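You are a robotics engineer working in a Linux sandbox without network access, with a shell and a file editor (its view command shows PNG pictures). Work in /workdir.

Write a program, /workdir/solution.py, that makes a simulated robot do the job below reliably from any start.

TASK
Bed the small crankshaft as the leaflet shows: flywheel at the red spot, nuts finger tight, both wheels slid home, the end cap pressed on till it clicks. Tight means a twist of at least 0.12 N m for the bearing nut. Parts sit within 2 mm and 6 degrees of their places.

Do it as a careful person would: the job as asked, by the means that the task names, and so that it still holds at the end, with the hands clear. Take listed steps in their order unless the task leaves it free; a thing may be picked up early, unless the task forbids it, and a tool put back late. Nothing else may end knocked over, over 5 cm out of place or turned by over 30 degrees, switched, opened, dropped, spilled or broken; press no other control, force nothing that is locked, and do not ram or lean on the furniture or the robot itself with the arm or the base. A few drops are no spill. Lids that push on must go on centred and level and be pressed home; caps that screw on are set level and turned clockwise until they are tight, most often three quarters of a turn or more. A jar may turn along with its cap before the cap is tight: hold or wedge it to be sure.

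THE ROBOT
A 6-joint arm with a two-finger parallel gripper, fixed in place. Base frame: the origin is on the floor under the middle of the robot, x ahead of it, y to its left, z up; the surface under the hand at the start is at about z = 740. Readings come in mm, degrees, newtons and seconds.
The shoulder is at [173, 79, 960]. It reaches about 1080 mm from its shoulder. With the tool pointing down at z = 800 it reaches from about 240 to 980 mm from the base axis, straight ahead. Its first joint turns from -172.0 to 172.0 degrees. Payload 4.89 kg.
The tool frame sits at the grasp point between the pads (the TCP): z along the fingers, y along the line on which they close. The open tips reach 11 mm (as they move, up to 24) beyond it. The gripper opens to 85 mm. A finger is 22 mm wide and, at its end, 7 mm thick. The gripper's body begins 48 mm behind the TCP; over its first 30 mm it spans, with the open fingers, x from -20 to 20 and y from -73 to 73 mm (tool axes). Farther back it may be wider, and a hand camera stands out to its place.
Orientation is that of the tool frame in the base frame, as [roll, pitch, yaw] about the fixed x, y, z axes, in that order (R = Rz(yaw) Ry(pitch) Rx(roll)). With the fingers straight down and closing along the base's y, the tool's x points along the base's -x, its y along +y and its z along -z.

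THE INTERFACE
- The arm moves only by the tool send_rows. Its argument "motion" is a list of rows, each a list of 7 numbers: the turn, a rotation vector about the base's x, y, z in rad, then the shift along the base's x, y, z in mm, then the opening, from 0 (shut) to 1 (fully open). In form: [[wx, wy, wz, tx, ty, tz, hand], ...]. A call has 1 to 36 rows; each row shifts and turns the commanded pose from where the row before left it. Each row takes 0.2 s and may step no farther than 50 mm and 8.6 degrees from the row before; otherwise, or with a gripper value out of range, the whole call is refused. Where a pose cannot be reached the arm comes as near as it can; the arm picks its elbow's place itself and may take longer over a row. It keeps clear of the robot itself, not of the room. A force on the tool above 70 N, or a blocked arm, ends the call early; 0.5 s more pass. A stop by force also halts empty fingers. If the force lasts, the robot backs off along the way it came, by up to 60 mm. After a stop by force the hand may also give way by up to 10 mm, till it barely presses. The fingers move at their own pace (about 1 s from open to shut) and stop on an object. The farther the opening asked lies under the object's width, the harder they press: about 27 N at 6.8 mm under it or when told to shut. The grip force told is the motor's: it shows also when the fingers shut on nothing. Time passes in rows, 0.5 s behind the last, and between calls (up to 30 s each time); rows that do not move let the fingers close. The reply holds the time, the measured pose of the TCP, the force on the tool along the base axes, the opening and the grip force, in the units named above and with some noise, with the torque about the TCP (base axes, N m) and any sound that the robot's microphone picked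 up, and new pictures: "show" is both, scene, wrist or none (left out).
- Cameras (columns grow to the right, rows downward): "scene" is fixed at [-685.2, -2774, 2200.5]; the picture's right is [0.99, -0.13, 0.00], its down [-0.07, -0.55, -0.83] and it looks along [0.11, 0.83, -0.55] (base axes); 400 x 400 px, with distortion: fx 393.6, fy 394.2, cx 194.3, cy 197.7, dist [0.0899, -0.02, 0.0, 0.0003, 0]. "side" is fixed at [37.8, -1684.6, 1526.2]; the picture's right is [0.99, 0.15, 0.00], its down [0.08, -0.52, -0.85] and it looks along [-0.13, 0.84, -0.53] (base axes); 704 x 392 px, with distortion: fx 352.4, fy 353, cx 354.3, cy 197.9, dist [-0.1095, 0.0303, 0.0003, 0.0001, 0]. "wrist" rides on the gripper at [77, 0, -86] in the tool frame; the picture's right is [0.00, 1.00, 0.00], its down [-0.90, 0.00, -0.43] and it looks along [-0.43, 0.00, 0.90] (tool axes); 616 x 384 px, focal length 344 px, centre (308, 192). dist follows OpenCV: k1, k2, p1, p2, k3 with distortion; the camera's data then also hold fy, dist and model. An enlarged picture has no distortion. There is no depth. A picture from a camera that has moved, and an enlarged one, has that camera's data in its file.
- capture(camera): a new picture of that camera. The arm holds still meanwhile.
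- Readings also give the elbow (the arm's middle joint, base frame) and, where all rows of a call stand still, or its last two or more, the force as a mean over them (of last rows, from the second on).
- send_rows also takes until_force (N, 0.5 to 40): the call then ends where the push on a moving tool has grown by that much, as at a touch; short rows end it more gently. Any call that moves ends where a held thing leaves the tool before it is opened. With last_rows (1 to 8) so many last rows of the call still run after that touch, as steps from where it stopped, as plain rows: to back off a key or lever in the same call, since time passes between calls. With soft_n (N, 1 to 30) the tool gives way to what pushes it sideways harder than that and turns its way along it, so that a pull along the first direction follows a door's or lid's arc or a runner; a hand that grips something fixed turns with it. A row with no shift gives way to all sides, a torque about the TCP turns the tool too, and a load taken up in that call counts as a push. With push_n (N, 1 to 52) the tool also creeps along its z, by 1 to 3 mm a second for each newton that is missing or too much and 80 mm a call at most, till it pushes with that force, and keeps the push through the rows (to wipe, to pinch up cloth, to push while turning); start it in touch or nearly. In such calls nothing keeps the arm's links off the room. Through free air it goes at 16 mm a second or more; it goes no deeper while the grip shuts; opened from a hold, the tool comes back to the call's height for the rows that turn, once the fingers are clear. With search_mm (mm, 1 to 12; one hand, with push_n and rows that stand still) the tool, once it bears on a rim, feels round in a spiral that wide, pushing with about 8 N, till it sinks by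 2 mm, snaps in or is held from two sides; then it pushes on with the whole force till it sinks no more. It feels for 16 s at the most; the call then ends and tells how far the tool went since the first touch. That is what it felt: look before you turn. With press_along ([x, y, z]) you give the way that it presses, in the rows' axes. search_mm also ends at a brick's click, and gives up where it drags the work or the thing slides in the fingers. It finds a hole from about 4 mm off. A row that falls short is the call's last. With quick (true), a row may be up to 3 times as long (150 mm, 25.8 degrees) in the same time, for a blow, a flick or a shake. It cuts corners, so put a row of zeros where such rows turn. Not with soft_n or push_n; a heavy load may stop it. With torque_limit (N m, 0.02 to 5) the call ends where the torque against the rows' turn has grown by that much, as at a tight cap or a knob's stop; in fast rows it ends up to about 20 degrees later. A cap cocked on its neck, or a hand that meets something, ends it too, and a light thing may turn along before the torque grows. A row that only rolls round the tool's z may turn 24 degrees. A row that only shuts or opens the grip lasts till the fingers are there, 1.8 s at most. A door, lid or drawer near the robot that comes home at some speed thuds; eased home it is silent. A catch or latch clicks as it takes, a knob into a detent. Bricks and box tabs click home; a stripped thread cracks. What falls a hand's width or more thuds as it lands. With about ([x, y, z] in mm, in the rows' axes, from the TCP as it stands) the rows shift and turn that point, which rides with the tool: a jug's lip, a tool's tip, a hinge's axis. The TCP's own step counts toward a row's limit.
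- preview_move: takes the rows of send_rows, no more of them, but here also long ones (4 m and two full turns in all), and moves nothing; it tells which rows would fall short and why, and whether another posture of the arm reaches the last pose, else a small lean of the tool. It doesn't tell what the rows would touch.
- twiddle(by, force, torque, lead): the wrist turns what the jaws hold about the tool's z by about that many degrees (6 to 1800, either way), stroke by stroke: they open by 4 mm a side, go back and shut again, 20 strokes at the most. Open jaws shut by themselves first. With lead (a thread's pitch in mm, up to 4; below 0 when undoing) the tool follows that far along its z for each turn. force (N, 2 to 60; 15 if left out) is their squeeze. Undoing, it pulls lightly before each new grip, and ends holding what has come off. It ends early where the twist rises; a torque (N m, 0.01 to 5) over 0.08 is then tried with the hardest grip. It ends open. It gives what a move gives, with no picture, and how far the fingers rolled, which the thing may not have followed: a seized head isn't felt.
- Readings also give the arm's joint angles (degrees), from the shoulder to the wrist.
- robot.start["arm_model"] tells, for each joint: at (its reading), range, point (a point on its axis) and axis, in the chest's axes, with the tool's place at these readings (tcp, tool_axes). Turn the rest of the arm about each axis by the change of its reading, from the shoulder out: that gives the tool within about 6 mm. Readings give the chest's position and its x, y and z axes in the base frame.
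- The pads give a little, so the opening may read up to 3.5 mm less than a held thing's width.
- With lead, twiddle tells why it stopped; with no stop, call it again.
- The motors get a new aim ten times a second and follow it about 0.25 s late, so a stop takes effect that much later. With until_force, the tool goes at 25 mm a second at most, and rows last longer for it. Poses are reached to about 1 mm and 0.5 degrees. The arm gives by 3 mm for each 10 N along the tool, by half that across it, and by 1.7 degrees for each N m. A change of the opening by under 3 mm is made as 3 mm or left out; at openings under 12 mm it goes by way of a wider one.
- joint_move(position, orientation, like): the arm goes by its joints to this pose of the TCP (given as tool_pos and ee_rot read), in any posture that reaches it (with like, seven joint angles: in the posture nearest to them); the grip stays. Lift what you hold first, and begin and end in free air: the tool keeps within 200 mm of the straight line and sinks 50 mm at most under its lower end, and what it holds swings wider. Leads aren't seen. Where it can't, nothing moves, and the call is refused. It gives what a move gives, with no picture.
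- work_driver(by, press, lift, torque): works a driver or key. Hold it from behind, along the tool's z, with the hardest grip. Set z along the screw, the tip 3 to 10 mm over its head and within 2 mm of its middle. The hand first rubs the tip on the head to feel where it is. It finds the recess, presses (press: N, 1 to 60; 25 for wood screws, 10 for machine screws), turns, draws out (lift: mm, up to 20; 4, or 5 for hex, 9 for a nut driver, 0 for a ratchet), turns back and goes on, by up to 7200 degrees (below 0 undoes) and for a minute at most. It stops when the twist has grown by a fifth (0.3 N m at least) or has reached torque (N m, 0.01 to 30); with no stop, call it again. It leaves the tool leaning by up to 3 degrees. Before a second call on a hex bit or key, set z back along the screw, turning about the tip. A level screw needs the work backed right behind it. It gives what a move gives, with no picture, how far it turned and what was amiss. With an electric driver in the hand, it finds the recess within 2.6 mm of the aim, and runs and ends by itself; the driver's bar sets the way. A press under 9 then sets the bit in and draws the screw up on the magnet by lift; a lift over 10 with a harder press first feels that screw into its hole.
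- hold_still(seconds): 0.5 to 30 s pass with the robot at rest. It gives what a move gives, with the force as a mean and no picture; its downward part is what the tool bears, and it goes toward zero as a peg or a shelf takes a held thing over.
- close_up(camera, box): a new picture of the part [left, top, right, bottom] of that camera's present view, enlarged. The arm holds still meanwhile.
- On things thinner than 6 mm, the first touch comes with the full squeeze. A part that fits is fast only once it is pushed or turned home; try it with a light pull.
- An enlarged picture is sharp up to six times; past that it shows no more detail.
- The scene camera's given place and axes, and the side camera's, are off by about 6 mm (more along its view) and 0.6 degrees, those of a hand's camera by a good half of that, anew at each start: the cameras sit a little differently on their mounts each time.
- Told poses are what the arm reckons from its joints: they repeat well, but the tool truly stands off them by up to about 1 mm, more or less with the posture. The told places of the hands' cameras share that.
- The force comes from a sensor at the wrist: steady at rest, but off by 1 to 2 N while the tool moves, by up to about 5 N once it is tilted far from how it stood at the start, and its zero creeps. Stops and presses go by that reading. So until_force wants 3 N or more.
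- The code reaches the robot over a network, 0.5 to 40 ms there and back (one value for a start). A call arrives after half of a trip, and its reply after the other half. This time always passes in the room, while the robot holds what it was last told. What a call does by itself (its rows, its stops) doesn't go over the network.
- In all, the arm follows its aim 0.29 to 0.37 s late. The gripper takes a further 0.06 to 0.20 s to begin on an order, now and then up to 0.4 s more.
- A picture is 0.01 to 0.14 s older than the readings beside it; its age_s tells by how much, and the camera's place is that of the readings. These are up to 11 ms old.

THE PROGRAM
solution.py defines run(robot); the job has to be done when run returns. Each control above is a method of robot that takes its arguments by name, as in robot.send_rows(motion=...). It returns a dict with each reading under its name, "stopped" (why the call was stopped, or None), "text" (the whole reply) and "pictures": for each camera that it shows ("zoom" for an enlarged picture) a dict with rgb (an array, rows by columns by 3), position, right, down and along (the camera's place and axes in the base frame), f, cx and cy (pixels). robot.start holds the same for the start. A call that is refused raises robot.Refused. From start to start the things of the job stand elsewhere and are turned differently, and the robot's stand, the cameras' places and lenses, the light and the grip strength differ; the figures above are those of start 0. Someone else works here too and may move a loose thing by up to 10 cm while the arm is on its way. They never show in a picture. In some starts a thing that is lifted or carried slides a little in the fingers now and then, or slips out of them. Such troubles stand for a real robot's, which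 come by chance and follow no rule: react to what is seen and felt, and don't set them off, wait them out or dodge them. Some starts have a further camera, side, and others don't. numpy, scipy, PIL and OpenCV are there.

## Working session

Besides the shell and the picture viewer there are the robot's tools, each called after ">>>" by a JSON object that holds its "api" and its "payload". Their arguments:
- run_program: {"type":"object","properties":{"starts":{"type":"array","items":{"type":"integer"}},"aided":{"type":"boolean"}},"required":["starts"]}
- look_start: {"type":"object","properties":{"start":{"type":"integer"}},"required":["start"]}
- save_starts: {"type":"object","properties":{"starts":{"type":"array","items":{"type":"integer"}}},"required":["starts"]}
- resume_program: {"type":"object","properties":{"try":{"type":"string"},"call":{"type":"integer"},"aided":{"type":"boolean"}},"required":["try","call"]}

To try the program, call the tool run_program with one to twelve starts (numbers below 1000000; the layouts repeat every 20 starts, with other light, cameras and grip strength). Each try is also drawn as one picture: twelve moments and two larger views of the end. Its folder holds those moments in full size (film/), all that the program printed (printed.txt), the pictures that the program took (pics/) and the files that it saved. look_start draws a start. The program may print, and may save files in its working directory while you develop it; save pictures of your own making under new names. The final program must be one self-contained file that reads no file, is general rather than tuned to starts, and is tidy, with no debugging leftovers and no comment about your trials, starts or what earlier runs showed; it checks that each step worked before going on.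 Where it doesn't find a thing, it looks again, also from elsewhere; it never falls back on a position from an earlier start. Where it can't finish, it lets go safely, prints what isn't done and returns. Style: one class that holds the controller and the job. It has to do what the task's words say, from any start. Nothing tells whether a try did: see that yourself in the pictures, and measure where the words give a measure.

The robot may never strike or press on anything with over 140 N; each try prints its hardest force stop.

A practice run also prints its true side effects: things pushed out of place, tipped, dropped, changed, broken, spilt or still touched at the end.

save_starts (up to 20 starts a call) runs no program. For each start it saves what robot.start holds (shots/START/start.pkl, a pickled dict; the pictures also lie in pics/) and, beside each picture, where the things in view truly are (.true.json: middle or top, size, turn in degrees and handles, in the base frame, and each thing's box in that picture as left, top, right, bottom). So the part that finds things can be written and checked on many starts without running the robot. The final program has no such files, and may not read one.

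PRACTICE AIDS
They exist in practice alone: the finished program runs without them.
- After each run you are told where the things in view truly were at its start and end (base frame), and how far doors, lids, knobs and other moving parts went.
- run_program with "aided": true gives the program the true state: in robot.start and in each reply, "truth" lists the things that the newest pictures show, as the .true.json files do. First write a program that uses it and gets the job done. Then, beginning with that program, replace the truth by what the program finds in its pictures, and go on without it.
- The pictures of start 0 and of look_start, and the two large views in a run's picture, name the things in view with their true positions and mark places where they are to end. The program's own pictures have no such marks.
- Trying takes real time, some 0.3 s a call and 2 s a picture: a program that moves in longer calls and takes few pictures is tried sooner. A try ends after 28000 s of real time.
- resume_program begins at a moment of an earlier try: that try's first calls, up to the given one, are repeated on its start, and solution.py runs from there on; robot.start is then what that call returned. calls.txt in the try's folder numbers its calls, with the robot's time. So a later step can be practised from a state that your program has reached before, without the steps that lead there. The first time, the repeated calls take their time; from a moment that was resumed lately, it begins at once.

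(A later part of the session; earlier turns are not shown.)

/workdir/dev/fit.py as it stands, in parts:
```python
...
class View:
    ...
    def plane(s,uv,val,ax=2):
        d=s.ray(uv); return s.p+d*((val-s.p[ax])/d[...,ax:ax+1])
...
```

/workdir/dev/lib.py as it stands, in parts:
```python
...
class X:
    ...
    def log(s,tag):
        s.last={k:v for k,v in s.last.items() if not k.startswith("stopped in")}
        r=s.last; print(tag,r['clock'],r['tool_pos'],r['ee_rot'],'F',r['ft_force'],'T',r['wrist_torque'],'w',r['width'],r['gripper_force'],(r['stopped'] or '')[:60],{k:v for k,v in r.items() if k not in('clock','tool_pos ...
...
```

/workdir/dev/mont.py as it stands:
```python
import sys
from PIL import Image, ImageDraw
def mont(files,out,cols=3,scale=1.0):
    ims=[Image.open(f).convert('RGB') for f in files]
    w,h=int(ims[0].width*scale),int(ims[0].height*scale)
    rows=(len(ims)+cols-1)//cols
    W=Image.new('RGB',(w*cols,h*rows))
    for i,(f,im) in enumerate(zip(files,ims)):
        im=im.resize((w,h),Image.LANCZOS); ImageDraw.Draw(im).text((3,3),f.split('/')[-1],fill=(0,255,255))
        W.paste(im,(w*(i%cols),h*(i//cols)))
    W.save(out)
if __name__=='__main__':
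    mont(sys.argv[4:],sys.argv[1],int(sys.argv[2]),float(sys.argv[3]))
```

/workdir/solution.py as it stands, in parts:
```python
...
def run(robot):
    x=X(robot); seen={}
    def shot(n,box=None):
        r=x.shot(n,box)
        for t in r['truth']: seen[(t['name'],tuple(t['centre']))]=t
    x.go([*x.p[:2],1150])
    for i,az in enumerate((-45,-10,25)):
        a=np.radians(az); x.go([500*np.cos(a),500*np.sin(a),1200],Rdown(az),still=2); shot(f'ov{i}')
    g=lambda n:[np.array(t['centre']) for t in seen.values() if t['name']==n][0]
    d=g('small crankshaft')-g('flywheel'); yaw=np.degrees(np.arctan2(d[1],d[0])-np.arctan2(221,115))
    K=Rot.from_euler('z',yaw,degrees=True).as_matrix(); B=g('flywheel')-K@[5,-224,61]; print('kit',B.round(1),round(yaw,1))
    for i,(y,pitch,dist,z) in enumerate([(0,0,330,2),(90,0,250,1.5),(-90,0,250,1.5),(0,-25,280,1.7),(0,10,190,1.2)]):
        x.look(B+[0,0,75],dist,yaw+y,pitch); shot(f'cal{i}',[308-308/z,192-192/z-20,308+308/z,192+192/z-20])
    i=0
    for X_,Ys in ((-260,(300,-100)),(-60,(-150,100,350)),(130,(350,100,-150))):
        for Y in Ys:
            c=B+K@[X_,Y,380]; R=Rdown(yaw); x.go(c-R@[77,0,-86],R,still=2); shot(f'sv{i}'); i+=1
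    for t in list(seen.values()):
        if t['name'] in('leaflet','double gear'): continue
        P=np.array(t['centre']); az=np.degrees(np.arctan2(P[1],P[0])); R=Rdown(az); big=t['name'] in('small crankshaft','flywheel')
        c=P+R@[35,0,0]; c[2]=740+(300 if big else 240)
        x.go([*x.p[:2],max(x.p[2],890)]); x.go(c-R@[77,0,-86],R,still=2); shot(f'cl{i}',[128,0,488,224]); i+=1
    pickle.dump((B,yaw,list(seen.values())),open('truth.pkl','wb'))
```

View /workdir/dev/a.png

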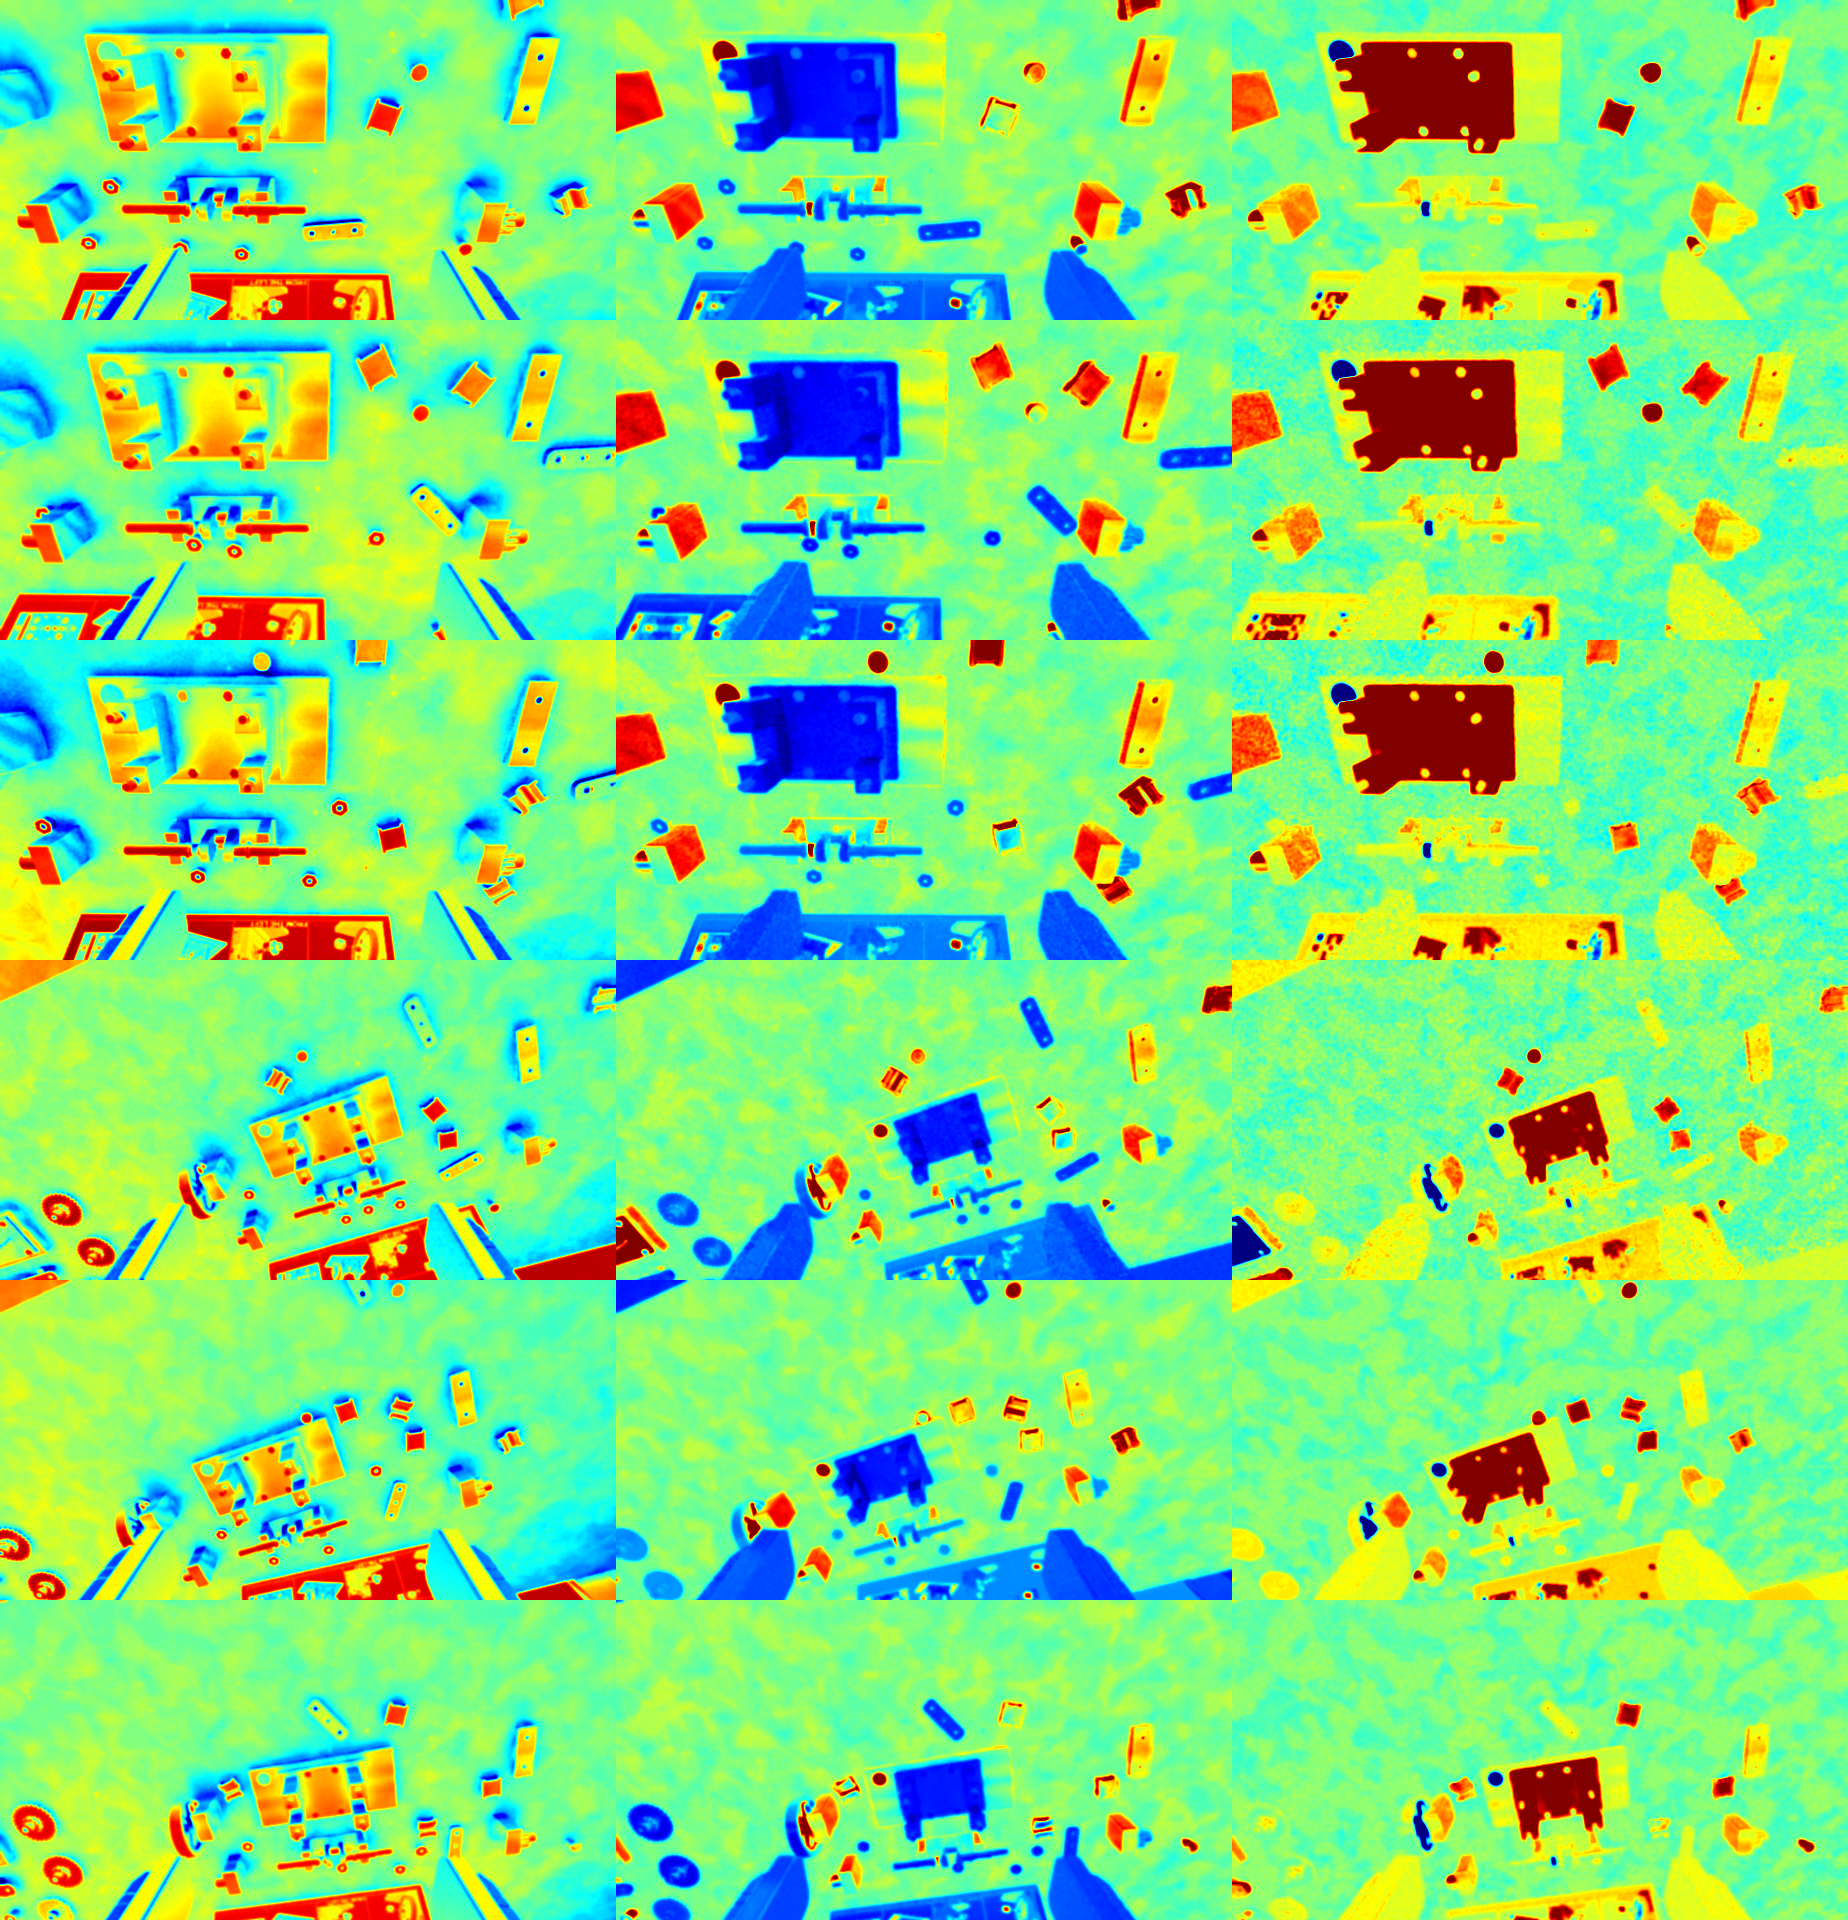

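```bash
mkdir -p /workdir/src; cd /workdir; cat > src/a_geom.py <<'E'
"""Beds the small crankshaft in its base, in the order that the leaflet gives.

Everything is found with the wrist camera, by fitting edge models of the kit's
parts to its pictures. Lengths are in mm and angles in degrees; a pose is a
4 x 4 matrix in the robot's base frame unless it is said to be in another.
"""
import itertools
from types import SimpleNamespace as Bag

import cv2
import numpy as np
from numpy.linalg import inv, norm
from scipy import ndimage
from scipy.spatial import ConvexHull
from scipy.spatial.transform import Rotation

X, Y, Z = np.eye(3)


# ---------------------------------------------------------------- geometry

def frame(x=0.0, y=0.0, z=0.0, yaw=0.0, pitch=0.0, roll=0.0):
    pose = np.eye(4)
    pose[:3, :3] = Rotation.from_euler('xyz', [roll, pitch, yaw], degrees=True).as_matrix()
    pose[:3, 3] = x, y, z
    return pose


def nudge(change):
    """The pose for a shift and a rotation vector, six numbers in all."""
    pose = frame(*change[:3])
    pose[:3, :3] = Rotation.from_rotvec(change[3:], degrees=True).as_matrix()
    return pose


def moved(pose, shift):
    pose = pose.copy()
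    pose[:3, 3] += shift
    return pose


def placed(pose, point):
    return moved(pose, point - pose[:3, 3])


def carry(pose, points):
    return np.asarray(points, float) @ pose[:3, :3].T + pose[:3, 3]


def turn_between(a, b):
    return Rotation.from_matrix(b[:3, :3] @ a[:3, :3].T).as_rotvec(degrees=True)


def heading(vector):
    return np.degrees(np.arctan2(vector[1], vector[0]))


def wrap(angle, period=360):
    return (angle + period / 2) % period - period / 2


def unit(vector):
    return vector / norm(vector)


def block(xs, ys, zs):
    return np.array(list(itertools.product(xs, ys, zs)), float)


def polygon(centre, radius, axis, count, start=0.0, span=360.0):
    """Points on a circle about the x, y or z axis (0, 1, 2), with their tangents."""
    angle = np.radians(start + np.arange(count) * span / count)
    first, second = [k for k in range(3) if k != axis]
    marks = np.zeros((count, 6))
    marks[:, :3] = centre
    marks[:, first] += radius * np.cos(angle)
    marks[:, second] += radius * np.sin(angle)
    marks[:, 3 + first], marks[:, 3 + second] = -np.sin(angle), np.cos(angle)
    return marks


def ring(centre, radius, axis=2):
    return polygon(centre, radius, axis, int(np.clip(3 * radius, 14, 60)))


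def line(a, b, trim=1.0):
    """Points along a straight edge, with their tangents."""
    a, b = np.array(a, float), np.array(b, float)
    length, way = norm(b - a), unit(b - a)
    count = int(np.clip(length / 2, 1, 8 + length / 10))
    steps = trim + (np.arange(count) + 0.5) / count * (length - 2 * trim)
    return np.hstack([a + steps[:, None] * way, np.tile(way, (count, 1))])


def outline(corners, z, closed=True, trim=1.0):
    ends = zip(corners, list(corners[1:]) + list(corners[:1]) * closed)
    return np.vstack([line((*a, z), (*b, z), trim) for a, b in ends])


def rectangle(xs, ys, z):
    return outline([(xs[0], ys[0]), (xs[1], ys[0]), (xs[1], ys[1]), (xs[0], ys[1])], z, trim=2)


def uprights(corners, low, high):
    return np.vstack([line((*c, low), (*c, high)) for c in corners])


def rod(axis, low, high, radius, at=(0, 0)):
    return np.insert(np.array(at, float), axis, low), np.insert(np.array(at, float), axis, high), radius


def flanks(rods, eye):
    """The lines along which round bars end, as seen from the eye."""
    marks = []
    for a, b, radius in rods:
        way = unit(b - a)
        towards = eye - a - way * ((eye - a) @ way)
        if norm(towards) > 2 * radius:
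            cos = radius / norm(towards)
            aside = np.sqrt(1 - cos ** 2) * np.cross(way, unit(towards))
            for side in (-1, 1):
                offset = radius * (cos * unit(towards) + side * aside)
                marks.append(line(a + offset, b + offset))
    return marks


def skin(corners, spacing=3.0):
    """Points all over the surface of a convex body."""
    points = []
    for a, b, c in corners[ConvexHull(corners).simplices]:
        count = int(max(norm(b - a), norm(c - a), norm(c - b)) / spacing) + 1
        i, j = np.triu_indices(count + 1)
        points.append(a + np.outer(i / count, b - a) + np.outer(1 - j / count, c - a))
    points = np.vstack(points)
    return points[np.unique(np.round(points / spacing), axis=0, return_index=True)[1]]


def shape(solids=(), edges=(), rods=(), bars=(), spacing=2.0):
    """A model: convex solids, edges to look for, and round rods (bars have no edges)."""
    solids = list(solids)
    for a, b, radius in list(rods) + list(bars):
        axis = int(np.abs(b - a).argmax())
        solids.append(np.vstack([polygon(end, radius, axis, 16)[:, :3] for end in (a, b)]))
    corners = np.vstack(solids)
    return Bag(solids=solids, rods=list(rods), corners=corners,
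               edges=np.vstack([np.zeros((0, 6)), *edges]),
               faces=[np.unique(ConvexHull(s).equations.round(5), axis=0) for s in solids],
               skin=np.vstack([corners] + [skin(s, spacing) for s in solids]),
               size=norm(corners, axis=1).max())


def screened(points, eye, faces):
    """Which points are hidden from the eye by convex bodies, given by their faces."""
    hidden = np.zeros(len(points), bool)
    for planes in faces:
        height = points @ planes[:, :3].T + planes[:, 3] + 0.45
        rise = (eye - points) @ planes[:, :3].T
        cut = -height / np.where(np.abs(rise) < 1e-9, 1e-9, rise)
        enters = np.where(rise <= -1e-9, cut, 0).max(1).clip(0)
        leaves = np.where(rise > -1e-9, cut, 1).min(1).clip(None, 1)
        hidden |= enters < leaves
    return hidden


# ---------------------------------------------------------------- the kit

PEDESTAL_Y = 50.0     # the base's frame has y along the shaft, the red spot at -y
STUD_X = 27.0
SHAFT_Z = 75.0
PEDESTAL_TOP = 93.0
STUD_TOP = 111.5
RED_SPOT = (-36.0, -98.0, 12.0)
SIDES = (-1, 1)


def base_shape():
    solids = [block((-55, 55), (-120, 120), (0, 12)), block((-47, 47), (-74, 74), (12, 21.5))]
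    edges = [rectangle((-54.5, 54.5), (-119.4, 119.4), 11.7), ring(RED_SPOT, 12)]
    rods = []
    for y in (-PEDESTAL_Y, PEDESTAL_Y):
        solids.append(block((-38, 38), (y - 11, y + 11), (21, 57)))
        for side in SIDES:
            solids.append(block((side * 13.5, side * 38), (y - 11, y + 11), (57, PEDESTAL_TOP)))
            edges.append(rectangle((side * 13.9, side * 37.7), (y - 10.75, y + 10.75), 92.6))
            edges.append(line((-12, y + side * 10.75, 56.6), (12, y + side * 10.75, 56.6)))
            rods.append(rod(2, PEDESTAL_TOP + 8, STUD_TOP - 1, 4, (side * STUD_X, y)))
    return shape(solids, edges, rods, spacing=3)


def bearing_shape():
    """Channel up and along y."""
    half = [(7.2, -14), (16.5, -14), (16.5, -11.5), (13, -11.5), (13, 11.5), (16.5, 11.5), (16.5, 14), (7.2, 14)]
    solids, edges = [block((-13, 13), (-14, 14), (-9, 2))], []
    for side in SIDES:
        corners = [(side * x, y) for x, y in half]
        solids += [block((side * 7, side * 13), (-14, 14), (-9, 9)),
                   block((side * 13, side * 16.5), (-14, -11.5), (-9, 9)),
                   block((side * 13, side * 16.5), (11.5, 14), (-9, 9))]
        edges += [outline(corners, 9, trim=0.5), outline(corners, -9, False, 0.5),
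                  line((-7, side * 14, -9), (7, side * 14, -9)),
                  uprights([corners[1], corners[6]], -9, 9),
                  polygon((0, side * 14, 9), 7.2, 1, 8, 190, 180)]
    return shape(solids, edges)


def keep_shape():
    corners = [(-39, -7), (-35, -11), (35, -11), (39, -7), (39, 7), (35, 11), (-35, 11), (-39, 7)]
    edges = []
    for z, side in itertools.product((-5, 5), SIDES):
        edges += [line((-33, side * 11, z), (33, side * 11, z)), line((side * 39, -6, z), (side * 39, 6, z)),
                  ring((side * STUD_X, 0, z), 4.45)]
    edges += [ring((0, 0, z), 3.36) for z in (-5, 5)]
    return shape([np.array([(*c, z) for c in corners for z in (-5, 5)], float)], edges)


def nut_shape():
    """Two flats face along y."""
    corners = polygon((0, 0, 0), 9.8, 2, 6)[:, :2]
    edges = [uprights(corners, -5.5, 5.5)]
    for z in (-5.4, 5.4):
        edges += [outline(corners * 0.975, z), ring((0, 0, z), 4.4)]
    return shape([np.array([(*c, z) for c in corners for z in (-5.5, 5.5)])], edges)


def oiler_shape():
    """Stem down."""
    return shape(edges=[ring((0, 0, 14), 7.4), ring((0, 0, -4.5), 7), ring((0, 0, -14), 2.9)],
                 rods=[rod(2, -14, -5, 3), rod(2, -5, 10, 7), rod(2, 10.5, 14, 7.5)])


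def crankshaft_shape():
    """Along y, the red collar at -y, the crank hanging down."""
    rods = [rod(1, -104, -68, 6), rod(1, -68, -36, 7), rod(1, -32, -18, 7),
            rod(1, 18, 32, 7), rod(1, 36, 68, 7), rod(1, 68, 98, 5)]
    bars = [rod(1, -35.7, -32, 9.5), rod(1, 32, 35.7, 9.5), rod(1, -8, 8, 7, (0, -22))]
    edges = [ring((0, y, 0), r, 1) for y, r in ((-103.8, 5.6), (-29, 7), (-21, 7), (97.8, 4.6))]
    solids = []
    for side in SIDES:
        edges += [polygon((0, side * y, 0), 13.8, 1, 12, 7, 180) for y in (8, 18)]
        solids.append(np.vstack([polygon((0, side * y, z), r, 1, 16)[:, :3]
                                 for y in (8, 18) for z, r in ((0, 14), (-22, 12))]))
    return shape(solids, edges, rods, bars)


def flywheel_shape():
    return shape(edges=[ring((0, side * y, 0), r, 1) for side in SIDES for y, r in ((8, 49.7), (8, 42), (12, 11.7))],
                 rods=[rod(1, -8, 8, 50), rod(1, -12, -8, 12), rod(1, 8, 12, 12)])


def cap_shape():
    """Open towards +y."""
    cone = np.vstack([polygon((0, y, 0), r, 1, 16)[:, :3] for y, r in ((-10, 7.2), (-6, 11))])
    return shape([cone], [ring((0, -10, 0), 7.2, 1), ring((0, -6, 0), 11, 1), ring((0, 10, 0), 10.8, 1)],
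                 [rod(1, -6, 10, 11)])


def pinion_shape():
    """The hub towards +y."""
    return shape(edges=[ring((0, 12, 0), 9.7, 1), ring((0, 0, 0), 10, 1), ring((0, 0, 0), 17, 1),
                        ring((0, -12, 0), 17, 1)],
                 rods=[rod(1, 0, 12, 10), rod(1, -12, 0, 17.5)])


def stand_shape(ys, peg, low, high):
    """A block with a peg, in the frame of the part that hangs on it."""
    corners = list(itertools.product((-25, 25), ys))
    return shape([block((-25, 25), ys, (low, high))],
                 [rectangle((-24.6, 24.6), (ys[0] + 0.4, ys[1] - 0.4), high - 0.4), uprights(corners, low + 8, high - 2)],
                 bars=[rod(1, *peg, 4.5)], spacing=3)


def cradle_shape():
    solids, edges = [block((-20, 20), (-57, 57), (-45, -39))], []
    for x, y in itertools.product(SIDES, SIDES):
        solids += [block((x * 7.5, x * 20), (y * 43, y * 57), (-39, 0)),
                   block((0, x * 20), (y * 43, y * 57), (-39, -7))]
        edges.append(rectangle((x * 8, x * 19.7), (y * 43.3, y * 56.7), -0.3))
    return shape(solids, edges, spacing=3)


def rack_shape():
    return shape([block((-42, 42), (-12, 12), (-7, 7))],
                 [rectangle((-42, 42), (-12, 12), 7)] + [ring((side * 24, 0, 7), 3.4) for side in SIDES])


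SHAPES = {
    'base': base_shape(), 'half bearing': bearing_shape(), 'keep': keep_shape(), 'nut': nut_shape(),
    'oiler': oiler_shape(), 'crankshaft': crankshaft_shape(), 'flywheel': flywheel_shape(),
    'end cap': cap_shape(), 'pinion': pinion_shape(), 'rack': rack_shape(),
}
STANDS = {    # what the part waits on, and the height of the part's axis there
    'crankshaft': (cradle_shape(), 45.0),
    'flywheel': (stand_shape((13, 37), (-5, 13), -61, 13), 61.0),
    'end cap': (stand_shape((11, 35), (0, 11), -44, 12), 44.0),
    'pinion': (stand_shape((-37, -13), (-13, 5), -44, 12), 44.0),
}


# ---------------------------------------------------------------- the hand

DOWN = frame(pitch=180)    # fingers down and closing along y, the camera on the robot's side


def tip_length(opening):
    """How far the fingertips reach beyond the TCP."""
    return 24.1 - 57.15 * (1 - np.sqrt(1 - ((opening / 2 - 5.3) / 57.15) ** 2))


def hand_boxes(opening):
    """The gripper and the wrist as boxes in the tool frame: their least and greatest corners."""
    tip, half = tip_length(opening), opening / 2
    boxes = [((-20, -73, -100), (20, 73, -62)), ((-38, -38, -160), (38, 38, -85)),
             ((-53, -18, -125), (98, 18, -78)), ((-60, -60, -300), (60, 60, -160)),
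             ((-19, -half - 36, -62), (19, half + 36, tip - 52))]
    for side in SIDES:
        for width, out, low, high in ((11, 7, 0, 7), (11, 13, 7, 37), (18, 16, 37, 42), (18, 32, 42, 54)):
            ys = sorted((side * half, side * (half + out)))
            boxes.append(((-width, ys[0], tip - high), (width, ys[1], tip - low)))
    return np.array(boxes, float)


def box_distance(points, boxes):
    """The least distance of the points from the boxes; below zero inside one."""
    least = 99.0
    for low, high in boxes if len(points) else ():
        beyond = np.maximum(low - points, points - high)
        near = beyond[beyond.max(1) < least]
        if len(near):
            least = min(least, (norm(near.clip(0), axis=1) + near.max(1).clip(None, 0)).min())
    return least


# ---------------------------------------------------------------- pictures

def project(view, points):
    seen = carry(inv(view.pose), points)
    return view.f * seen[..., :2] / seen[..., 2:].clip(1) + view.centre


def on_level(view, pixels, z):
    """Where the rays through these pixels meet a level plane."""
    flat = (np.asarray(pixels, float) - view.centre) / view.f
    rays = np.concatenate([flat, np.ones_like(flat[..., :1])], -1) @ view.pose[:3, :3].T
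    return view.pose[:3, 3] + rays * (z - view.pose[2, 3]) / rays[..., 2:].clip(None, -1e-3)


def in_picture(view, pixels, margin=3):
    return ((pixels > margin) & (pixels < np.array(view.image.shape[1::-1]) - 1 - margin)).all(-1)


def pick_pixels(image, pixels):
    column = np.rint(pixels[..., 0]).astype(int).clip(0, image.shape[1] - 1)
    return image[np.rint(pixels[..., 1]).astype(int).clip(0, image.shape[0] - 1), column]


def silhouette(view, things, grow=0.0):
    """The pixels that these things cover, grown by so many mm."""
    mask = np.zeros(view.image.shape[:2], np.uint8)
    for thing in things:
        for solid in thing.shape.solids:
            corners = carry(thing.pose, solid)
            depth = carry(inv(view.pose), corners)[:, 2]
            if depth.max() > 20 and depth.min() > 2:
                hull = cv2.convexHull(np.rint(project(view, corners).clip(-2e4, 2e4)).astype(np.int32))
                cv2.fillConvexPoly(mask, hull, 1)
                cv2.polylines(mask, [hull], True, 1, int(np.clip(2 * grow * view.f / depth.mean(), 1, 60)))
    return mask > 0


def tints(image):
    """Log brightness, red against blue, and green against the two."""
    red, green, blue = np.log(cv2.GaussianBlur(image, (0, 0), 0.8) + 8).transpose(2, 0, 1)
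    return np.stack([(red + green + blue) / 3, red - blue, green - (red + blue) / 2], -1)


def edge_maps(view):
    """How strongly an edge shows at each pixel, for eight directions of its normal."""
    if view.maps is None:
        smooth = cv2.GaussianBlur(view.image, (0, 0), 0.8)
        dx, dy = (cv2.Sobel(smooth, -1, *order) / 8 for order in ((1, 0), (0, 1)))
        even, odd = (dx * dx - dy * dy).sum(2), 2 * (dx * dy).sum(2)
        maps = []
        for angle in np.arange(8) * np.pi / 4:
            strength = np.sqrt((even * np.cos(angle) + odd * np.sin(angle)).clip(0))
            strength = np.float32(strength ** 2 / (strength ** 2 + 9.0 ** 2))
            maps.append(cv2.GaussianBlur(strength, (0, 0), 1.0))
        view.maps = np.stack(maps, -1)
    return view.maps


def visible_edges(view, thing, others=()):
    """The thing's edge points that the view should show: their places, pixels and normals."""
    eye = view.pose[:3, 3]
    own_eye = carry(inv(thing.pose), eye)
    marks = np.vstack([thing.shape.edges, *flanks(thing.shape.rods, own_eye)])
    marks = marks[~screened(marks[:, :3], own_eye, thing.shape.faces)]
    points = carry(thing.pose, marks[:, :3])
    pixels = project(view, points)
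    along = project(view, points + 0.1 * marks[:, 3:] @ thing.pose[:3, :3].T) - pixels
    length = norm(along, axis=1)
    shown = in_picture(view, pixels) & (length > 0.03 * view.f / norm(points - eye, axis=1))
    way = unit(eye - thing.pose[:3, 3])
    for other in others:
        apart = other.pose[:3, 3] - thing.pose[:3, 3]
        if other is not thing and norm(apart - way * max(apart @ way, 0)) < thing.shape.size + other.shape.size:
            back = inv(other.pose)
            shown &= ~screened(carry(back, points), carry(back, eye), other.shape.faces)
    normals = along[:, ::-1] * (-1, 1) / length[:, None].clip(1e-9)
    return marks[shown, :3], pixels[shown], normals[shown]


def nearest_edges(view, pixels, normals, reach):
    """How far along each normal the picture's edge lies, and whether there is one."""
    steps = np.arange(-reach - 1, reach + 1.01, 0.5)
    profile = 0
    for aside in (-1.5, 0, 1.5):
        grid = np.float32(pixels[:, None] + normals[:, None] * steps[:, None]
                          + aside * (normals[:, ::-1] * (-1, 1))[:, None])
        profile += cv2.remap(view.image, grid[..., 0], grid[..., 1], cv2.INTER_LINEAR,
                             borderMode=cv2.BORDER_REPLICATE) / 3
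    slope, steps = norm(profile[:, 2:] - profile[:, :-2], axis=2), steps[1:-1]
    peak = np.zeros(slope.shape, bool)
    peak[:, 1:-1] = (slope[:, 1:-1] >= slope[:, 2:]) & (slope[:, 1:-1] > slope[:, :-2])
    best = (peak * slope * np.exp(-(steps / reach) ** 2)).argmax(1).clip(1, len(steps) - 2)
    rows = np.arange(len(pixels))
    before, top, after = (slope[rows, best + k] for k in (-1, 0, 1))
    fine = (0.5 * (before - after) / np.minimum(before - 2 * top + after, -1e-6)).clip(-1, 1)
    return steps[best] + 0.5 * fine, peak[rows, best] & (top > 5)


def fit(views, thing, spread, others=(), reaches=(3.0, 2.0, 1.2, 0.8, 0.8), axes=None, mount_spread=None):
    """Moves the thing till its edges lie on those in the pictures.

    spread tells how far it may shift and turn along the given axes (the base
    frame's if none are given); reaches how far off, in mm, edges are sought.
    With mount_spread the camera's mount is fitted as well. Gives the share of
    the edges that are found, and the change of the mount.
    """
    axes = np.eye(3) if axes is None else axes[:3, :3]
    weight = 1 / np.maximum(np.r_[spread, np.zeros(6) if mount_spread is None else mount_spread], 1e-4) ** 2
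    total, mount, share = np.zeros(12), np.eye(4), 0.0
    for reach in reaches:
        slopes, misses, scales, expected = [], [], [], 0
        for view in views:
            own, pixels, normals = visible_edges(view, thing, [*others, *view.hand])
            if not len(own):
                continue
            arm = own @ thing.pose[:3, :3].T
            seen = carry(inv(view.pose), arm + thing.pose[:3, 3])
            scale = view.f / np.median(seen[:, 2])
            miss, found = nearest_edges(view, pixels, normals, max(2.0, reach * scale))
            in_camera = view.f / seen[:, 2:] * np.c_[normals, -(normals * seen[:, :2]).sum(1) / seen[:, 2]]
            in_room = in_camera @ view.pose[:3, :3].T
            slopes.append(np.c_[in_room @ axes, np.radians(np.cross(arm, in_room)) @ axes,
                                -in_camera, -np.radians(np.cross(seen, in_camera))][found])
            misses.append(miss[found])
            scales.append(np.full(found.sum(), scale))
            expected += len(own)
        if expected < 12:
            return 0.0, mount
        slopes, misses, scales = np.vstack(slopes), np.concatenate(misses), np.concatenate(scales)
        change, width = np.zeros(12), np.maximum(0.7, reach * scales / 4)
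        for _ in range(6):
            trust = 0.5 / (1 + ((misses - slopes @ change) / width) ** 2) / width ** 2
            change = np.linalg.solve(slopes.T * trust @ slopes + np.diag(weight),
                                     slopes.T * trust @ misses - weight * total)
        total += change
        share = (np.abs(misses - slopes @ change) < np.maximum(1.0, 0.45 * scales)).sum() / expected
        turn = nudge(np.r_[0, 0, 0, axes @ change[3:6]])
        thing.pose = placed(turn @ thing.pose, thing.pose[:3, 3] + axes @ change[:3])
        if mount_spread is not None:
            mount = mount @ nudge(change[6:])
            for view in views:
                view.pose = view.pose @ nudge(change[6:])
    return share, mount


def sweep(views, model, poses, radius, step, ways=(X, Y)):
    """Slides each pose about; gives its best score and pose, the best first."""
    steps = np.arange(-radius, radius + 0.01, step)
    shifts = np.array([a * ways[0] + b * ways[1] for a in steps for b in steps])
    results = []
    for pose in poses:
        score, count = np.zeros(len(shifts)), 0
        for view in views:
            own, pixels, normals = visible_edges(view, Bag(shape=model, pose=pose), view.hand)
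            thin = slice(None, None, len(own) // 150 + 1)
            points, pixels, normals = carry(pose, own[thin]), pixels[thin], normals[thin]
            slope = np.stack([project(view, points + way) - pixels for way in (X, Y, Z)], 0)
            spots = np.rint(pixels + np.tensordot(shifts, slope, 1)).astype(int)
            maps = edge_maps(view)
            direction = np.rint(np.arctan2(normals[:, 1], normals[:, 0]) * 8 / np.pi).astype(int) % 8
            score += maps[spots[..., 1].clip(0, maps.shape[0] - 1), spots[..., 0].clip(0, maps.shape[1] - 1),
                          direction].sum(1)
            count += len(points)
        results.append((score.max() / (count + 10), moved(pose, shifts[score.argmax()])))
    return sorted(results, key=lambda result: -result[0])
E
cat > dev/off.py <<'E'
import sys,pickle,time; sys.path.insert(0,'src')
from a_geom import *
np.set_printoptions(precision=2,suppress=True,linewidth=160)
def mkview(p,mount=np.eye(4)):
    T=np.eye(4); T[:3,:3]=Rotation.from_matrix(np.array([p['right'],p['down'],p['along']]).T).as_matrix(); T[:3,3]=p['position']
    return Bag(pose=T@mount,f=p['f'],centre=np.array([p['cx'],p['cy']]),image=cv2.GaussianBlur(np.float32(p['rgb']),(0,0),.7),maps=None,hand=[],rgb=p['rgb'])
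def load(f,mount=np.eye(4)): return mkview(list(pickle.load(open(f,'rb'))['pictures'].values())[0],mount)
def draw(v,things,others=(),k=1):
    im=cv2.resize(np.uint8(v.image),None,fx=k,fy=k)
    for t in things:
        o,px,n=visible_edges(v,t,others)
        for p in px: cv2.circle(im,tuple((((p+.5)*k-.5)*16).astype(int)),14,(0,0,255),-1,cv2.LINE_AA,4)
    return im
def sheet(ims,f,cols=3):
    ims=list(ims)
    while len(ims)%cols: ims.append(ims[0]*0)
    cv2.imwrite(f,np.vstack([np.hstack(ims[i:i+cols]) for i in range(0,len(ims),cols)])[...,::-1])
def show(T): return np.r_[T[:3,3],Rotation.from_matrix(T[:3,:3]).as_euler('xyz',degrees=True)[::-1]]
E
cat > dev/t6.py <<'E'
from off import *
t=time.time()
for run,names in [('005_start1',[f'base{i}' for i in range(10)])]+[(f'013_start{s}',[f'cal{i}' for i in range(5)]) for s in (0,7,9)]:
    V=[load(f'runs/{run}/{n}.pkl') for n in names]
    B,yaw,tr=((660,-140,740),0,None) if run[:3]=='005' else pickle.load(open(f'runs/{run}/truth.pkl','rb'))
    b=Bag(shape=SHAPES['base'],pose=frame(*B[:2],740,yaw))
    sh,m=fit(V,b,[10,10,10,0,0,5],reaches=(5,4,3,2,1.5,1,1,.8,.8),mount_spread=[3,3,4,.5,.5,.5])
    print(run,B,yaw,round(sh,2),show(b.pose),show(m),time.time()-t)
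    for v in V:
        c=Bag(shape=b.shape,pose=b.pose.copy()); sh,_=fit([v],c,[3,3,3,0,0,2],reaches=(1,.8,.8)); print('   ',round(sh,2),show(inv(b.pose)@c.pose)[:4])
    pickle.dump((b.pose,m),open(f'runs/{run}/cal.pk','wb'))
E
cd /workdir && PYTHONPATH=dev python dev/t6.py
```

```text
Traceback (most recent call last):
  File "/workdir/dev/t6.py", line 1, in <module>
    from off import *
  File "/workdir/dev/off.py", line 2, in <module>
    from a_geom import *
  File "/workdir/src/a_geom.py", line 10, in <module>
    import cv2
ModuleNotFoundError: No module named 'cv2'
```

```bash
cd /workdir; echo $PYTHONPATH; python dev/t6.py
```

```text
005_start1 (660, -140, 740) 0 0.86 [ 659.9  -139.45  738.77   -0.01    0.     -0.  ] [-1.02 -0.71  2.34 -0.25  0.34 -0.35] 0.23875117301940918
    0.91 [-0.13 -0.11  0.39  0.03]
    0.93 [ 0.12  0.04  0.17 -0.05]
    0.92 [ 0.32 -0.14 -0.24 -0.08]
    0.88 [ 0.27  0.45 -0.77 -0.1 ]
    0.89 [-0.03  0.01 -0.03  0.01]
    0.72 [-0.18 -0.9   0.81  0.02]
    0.87 [ 0.27 -0.38 -0.77  0.02]
    0.89 [-0.1   0.16  0.06 -0.09]
    0.84 [-0.01  0.14  0.04  0.07]
    0.93 [ 0.23  0.11  0.4  -0.03]
013_start0 [ 560. -140.  740.] 0.0 0.9 [ 560.42 -139.86  740.06   -0.07    0.     -0.  ] [-0.48 -0.01 -0.8  -0.25 -0.18 -0.23] 0.41994166374206543
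    0.9 [ 0.05 -0.01  0.17  0.03]
    0.94 [-0.06 -0.05  0.06 -0.  ]
    0.89 [-0.08  0.16  0.19  0.02]
    0.94 [ 0.4   0.06 -0.33 -0.1 ]
    0.83 [-0.07 -0.09  0.2  -0.  ]
013_start7 [ 660. -190.  740.] 0.0 0.89 [ 661.05 -191.35  740.03   -0.14    0.     -0.  ] [-1.86  2.48 -1.04 -0.07 -0.42 -0.21] 0.562138557434082
    0.96 [ 0.11 -0.01  0.14  0.01]
    0.86 [-0.08  0.08 -0.33  0.05]
    0.89 [-0.02  0.28  0.22  0.02]
    0.91 [ 0.07 -0.02 -0.04 -0.08]
    0.83 [ 0.01 -0.05  0.03 -0.06]
013_start9 [ 508.29 -424.53  740.  ] -44.7995202663949 0.87 [ 510.3  -423.9   741.15  -45.2     0.      0.  ] [ 2.11  0.87 -3.05 -0.02 -0.17  0.12] 0.709542989730835
    0.9 [ 0.19  0.09  0.09 -0.04]
    0.97 [-0.14 -0.05  0.02  0.01]
    0.91 [ 0.    0.17 -0.74 -0.03]
    0.91 [-0.14 -0.14  0.1  -0.16]
    0.84 [-0.03 -0.02  0.07  0.03]
```

```bash
cd /workdir; ls runs/009_start1/*.pkl runs/01[012]_start1/*.pkl | tr '\n' ' '; python dev/mont.py dev/a.png 3 1.0 $(ls runs/009_start1/*.png runs/01[012]_start1/*.png | grep -v film | grep -E '/(l1b|crank|u0|k0|n0b|o1|f0|f1|f2|c0|c1|c2|p0|p1|p2)\.png' | head -18)
```

```text
runs/009_start1/crank.pkl runs/009_start1/crankb.pkl runs/009_start1/done.pkl runs/009_start1/k0.pkl runs/009_start1/k0b.pkl runs/009_start1/k1.pkl runs/009_start1/k1b.pkl runs/009_start1/l0.pkl runs/009_start1/l0b.pkl runs/009_start1/l1.pkl runs/009_start1/l1b.pkl runs/009_start1/u0.pkl runs/009_start1/u0b.pkl runs/009_start1/u1.pkl runs/009_start1/u1b.pkl runs/010_start1/crank.pkl runs/010_start1/done.pkl runs/010_start1/k0.pkl runs/010_start1/k1.pkl runs/010_start1/l0.pkl runs/010_start1/l1.pkl runs/010_start1/n0.pkl runs/010_start1/n0b.pkl runs/010_start1/n0c.pkl runs/010_start1/n0d0.pkl runs/010_start1/n0d1.pkl runs/010_start1/n0d2.pkl runs/010_start1/u0.pkl runs/010_start1/u1.pkl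 runs/011_start1/n0.pkl runs/011_start1/o-1.pkl runs/011_start1/o-1b.pkl runs/011_start1/o-1c.pkl runs/011_start1/o1.pkl runs/011_start1/o1b.pkl runs/011_start1/o1c.pkl runs/012_start1/c0.pkl runs/012_start1/c1.pkl runs/012_start1/c2.pkl runs/012_start1/c3.pkl runs/012_start1/f0.pkl runs/012_start1/f1.pkl runs/012_start1/f2.pkl runs/012_start1/f3.pkl runs/012_start1/f4.pkl runs/012_start1/f5.pkl runs/012_start1/f6.pkl runs/012_start1/p0.pkl runs/012_start1/p1.pkl runs/012_start1/p2.pkl runs/012_start1/p3.pkl runs/012_start1/z.pkl 
```

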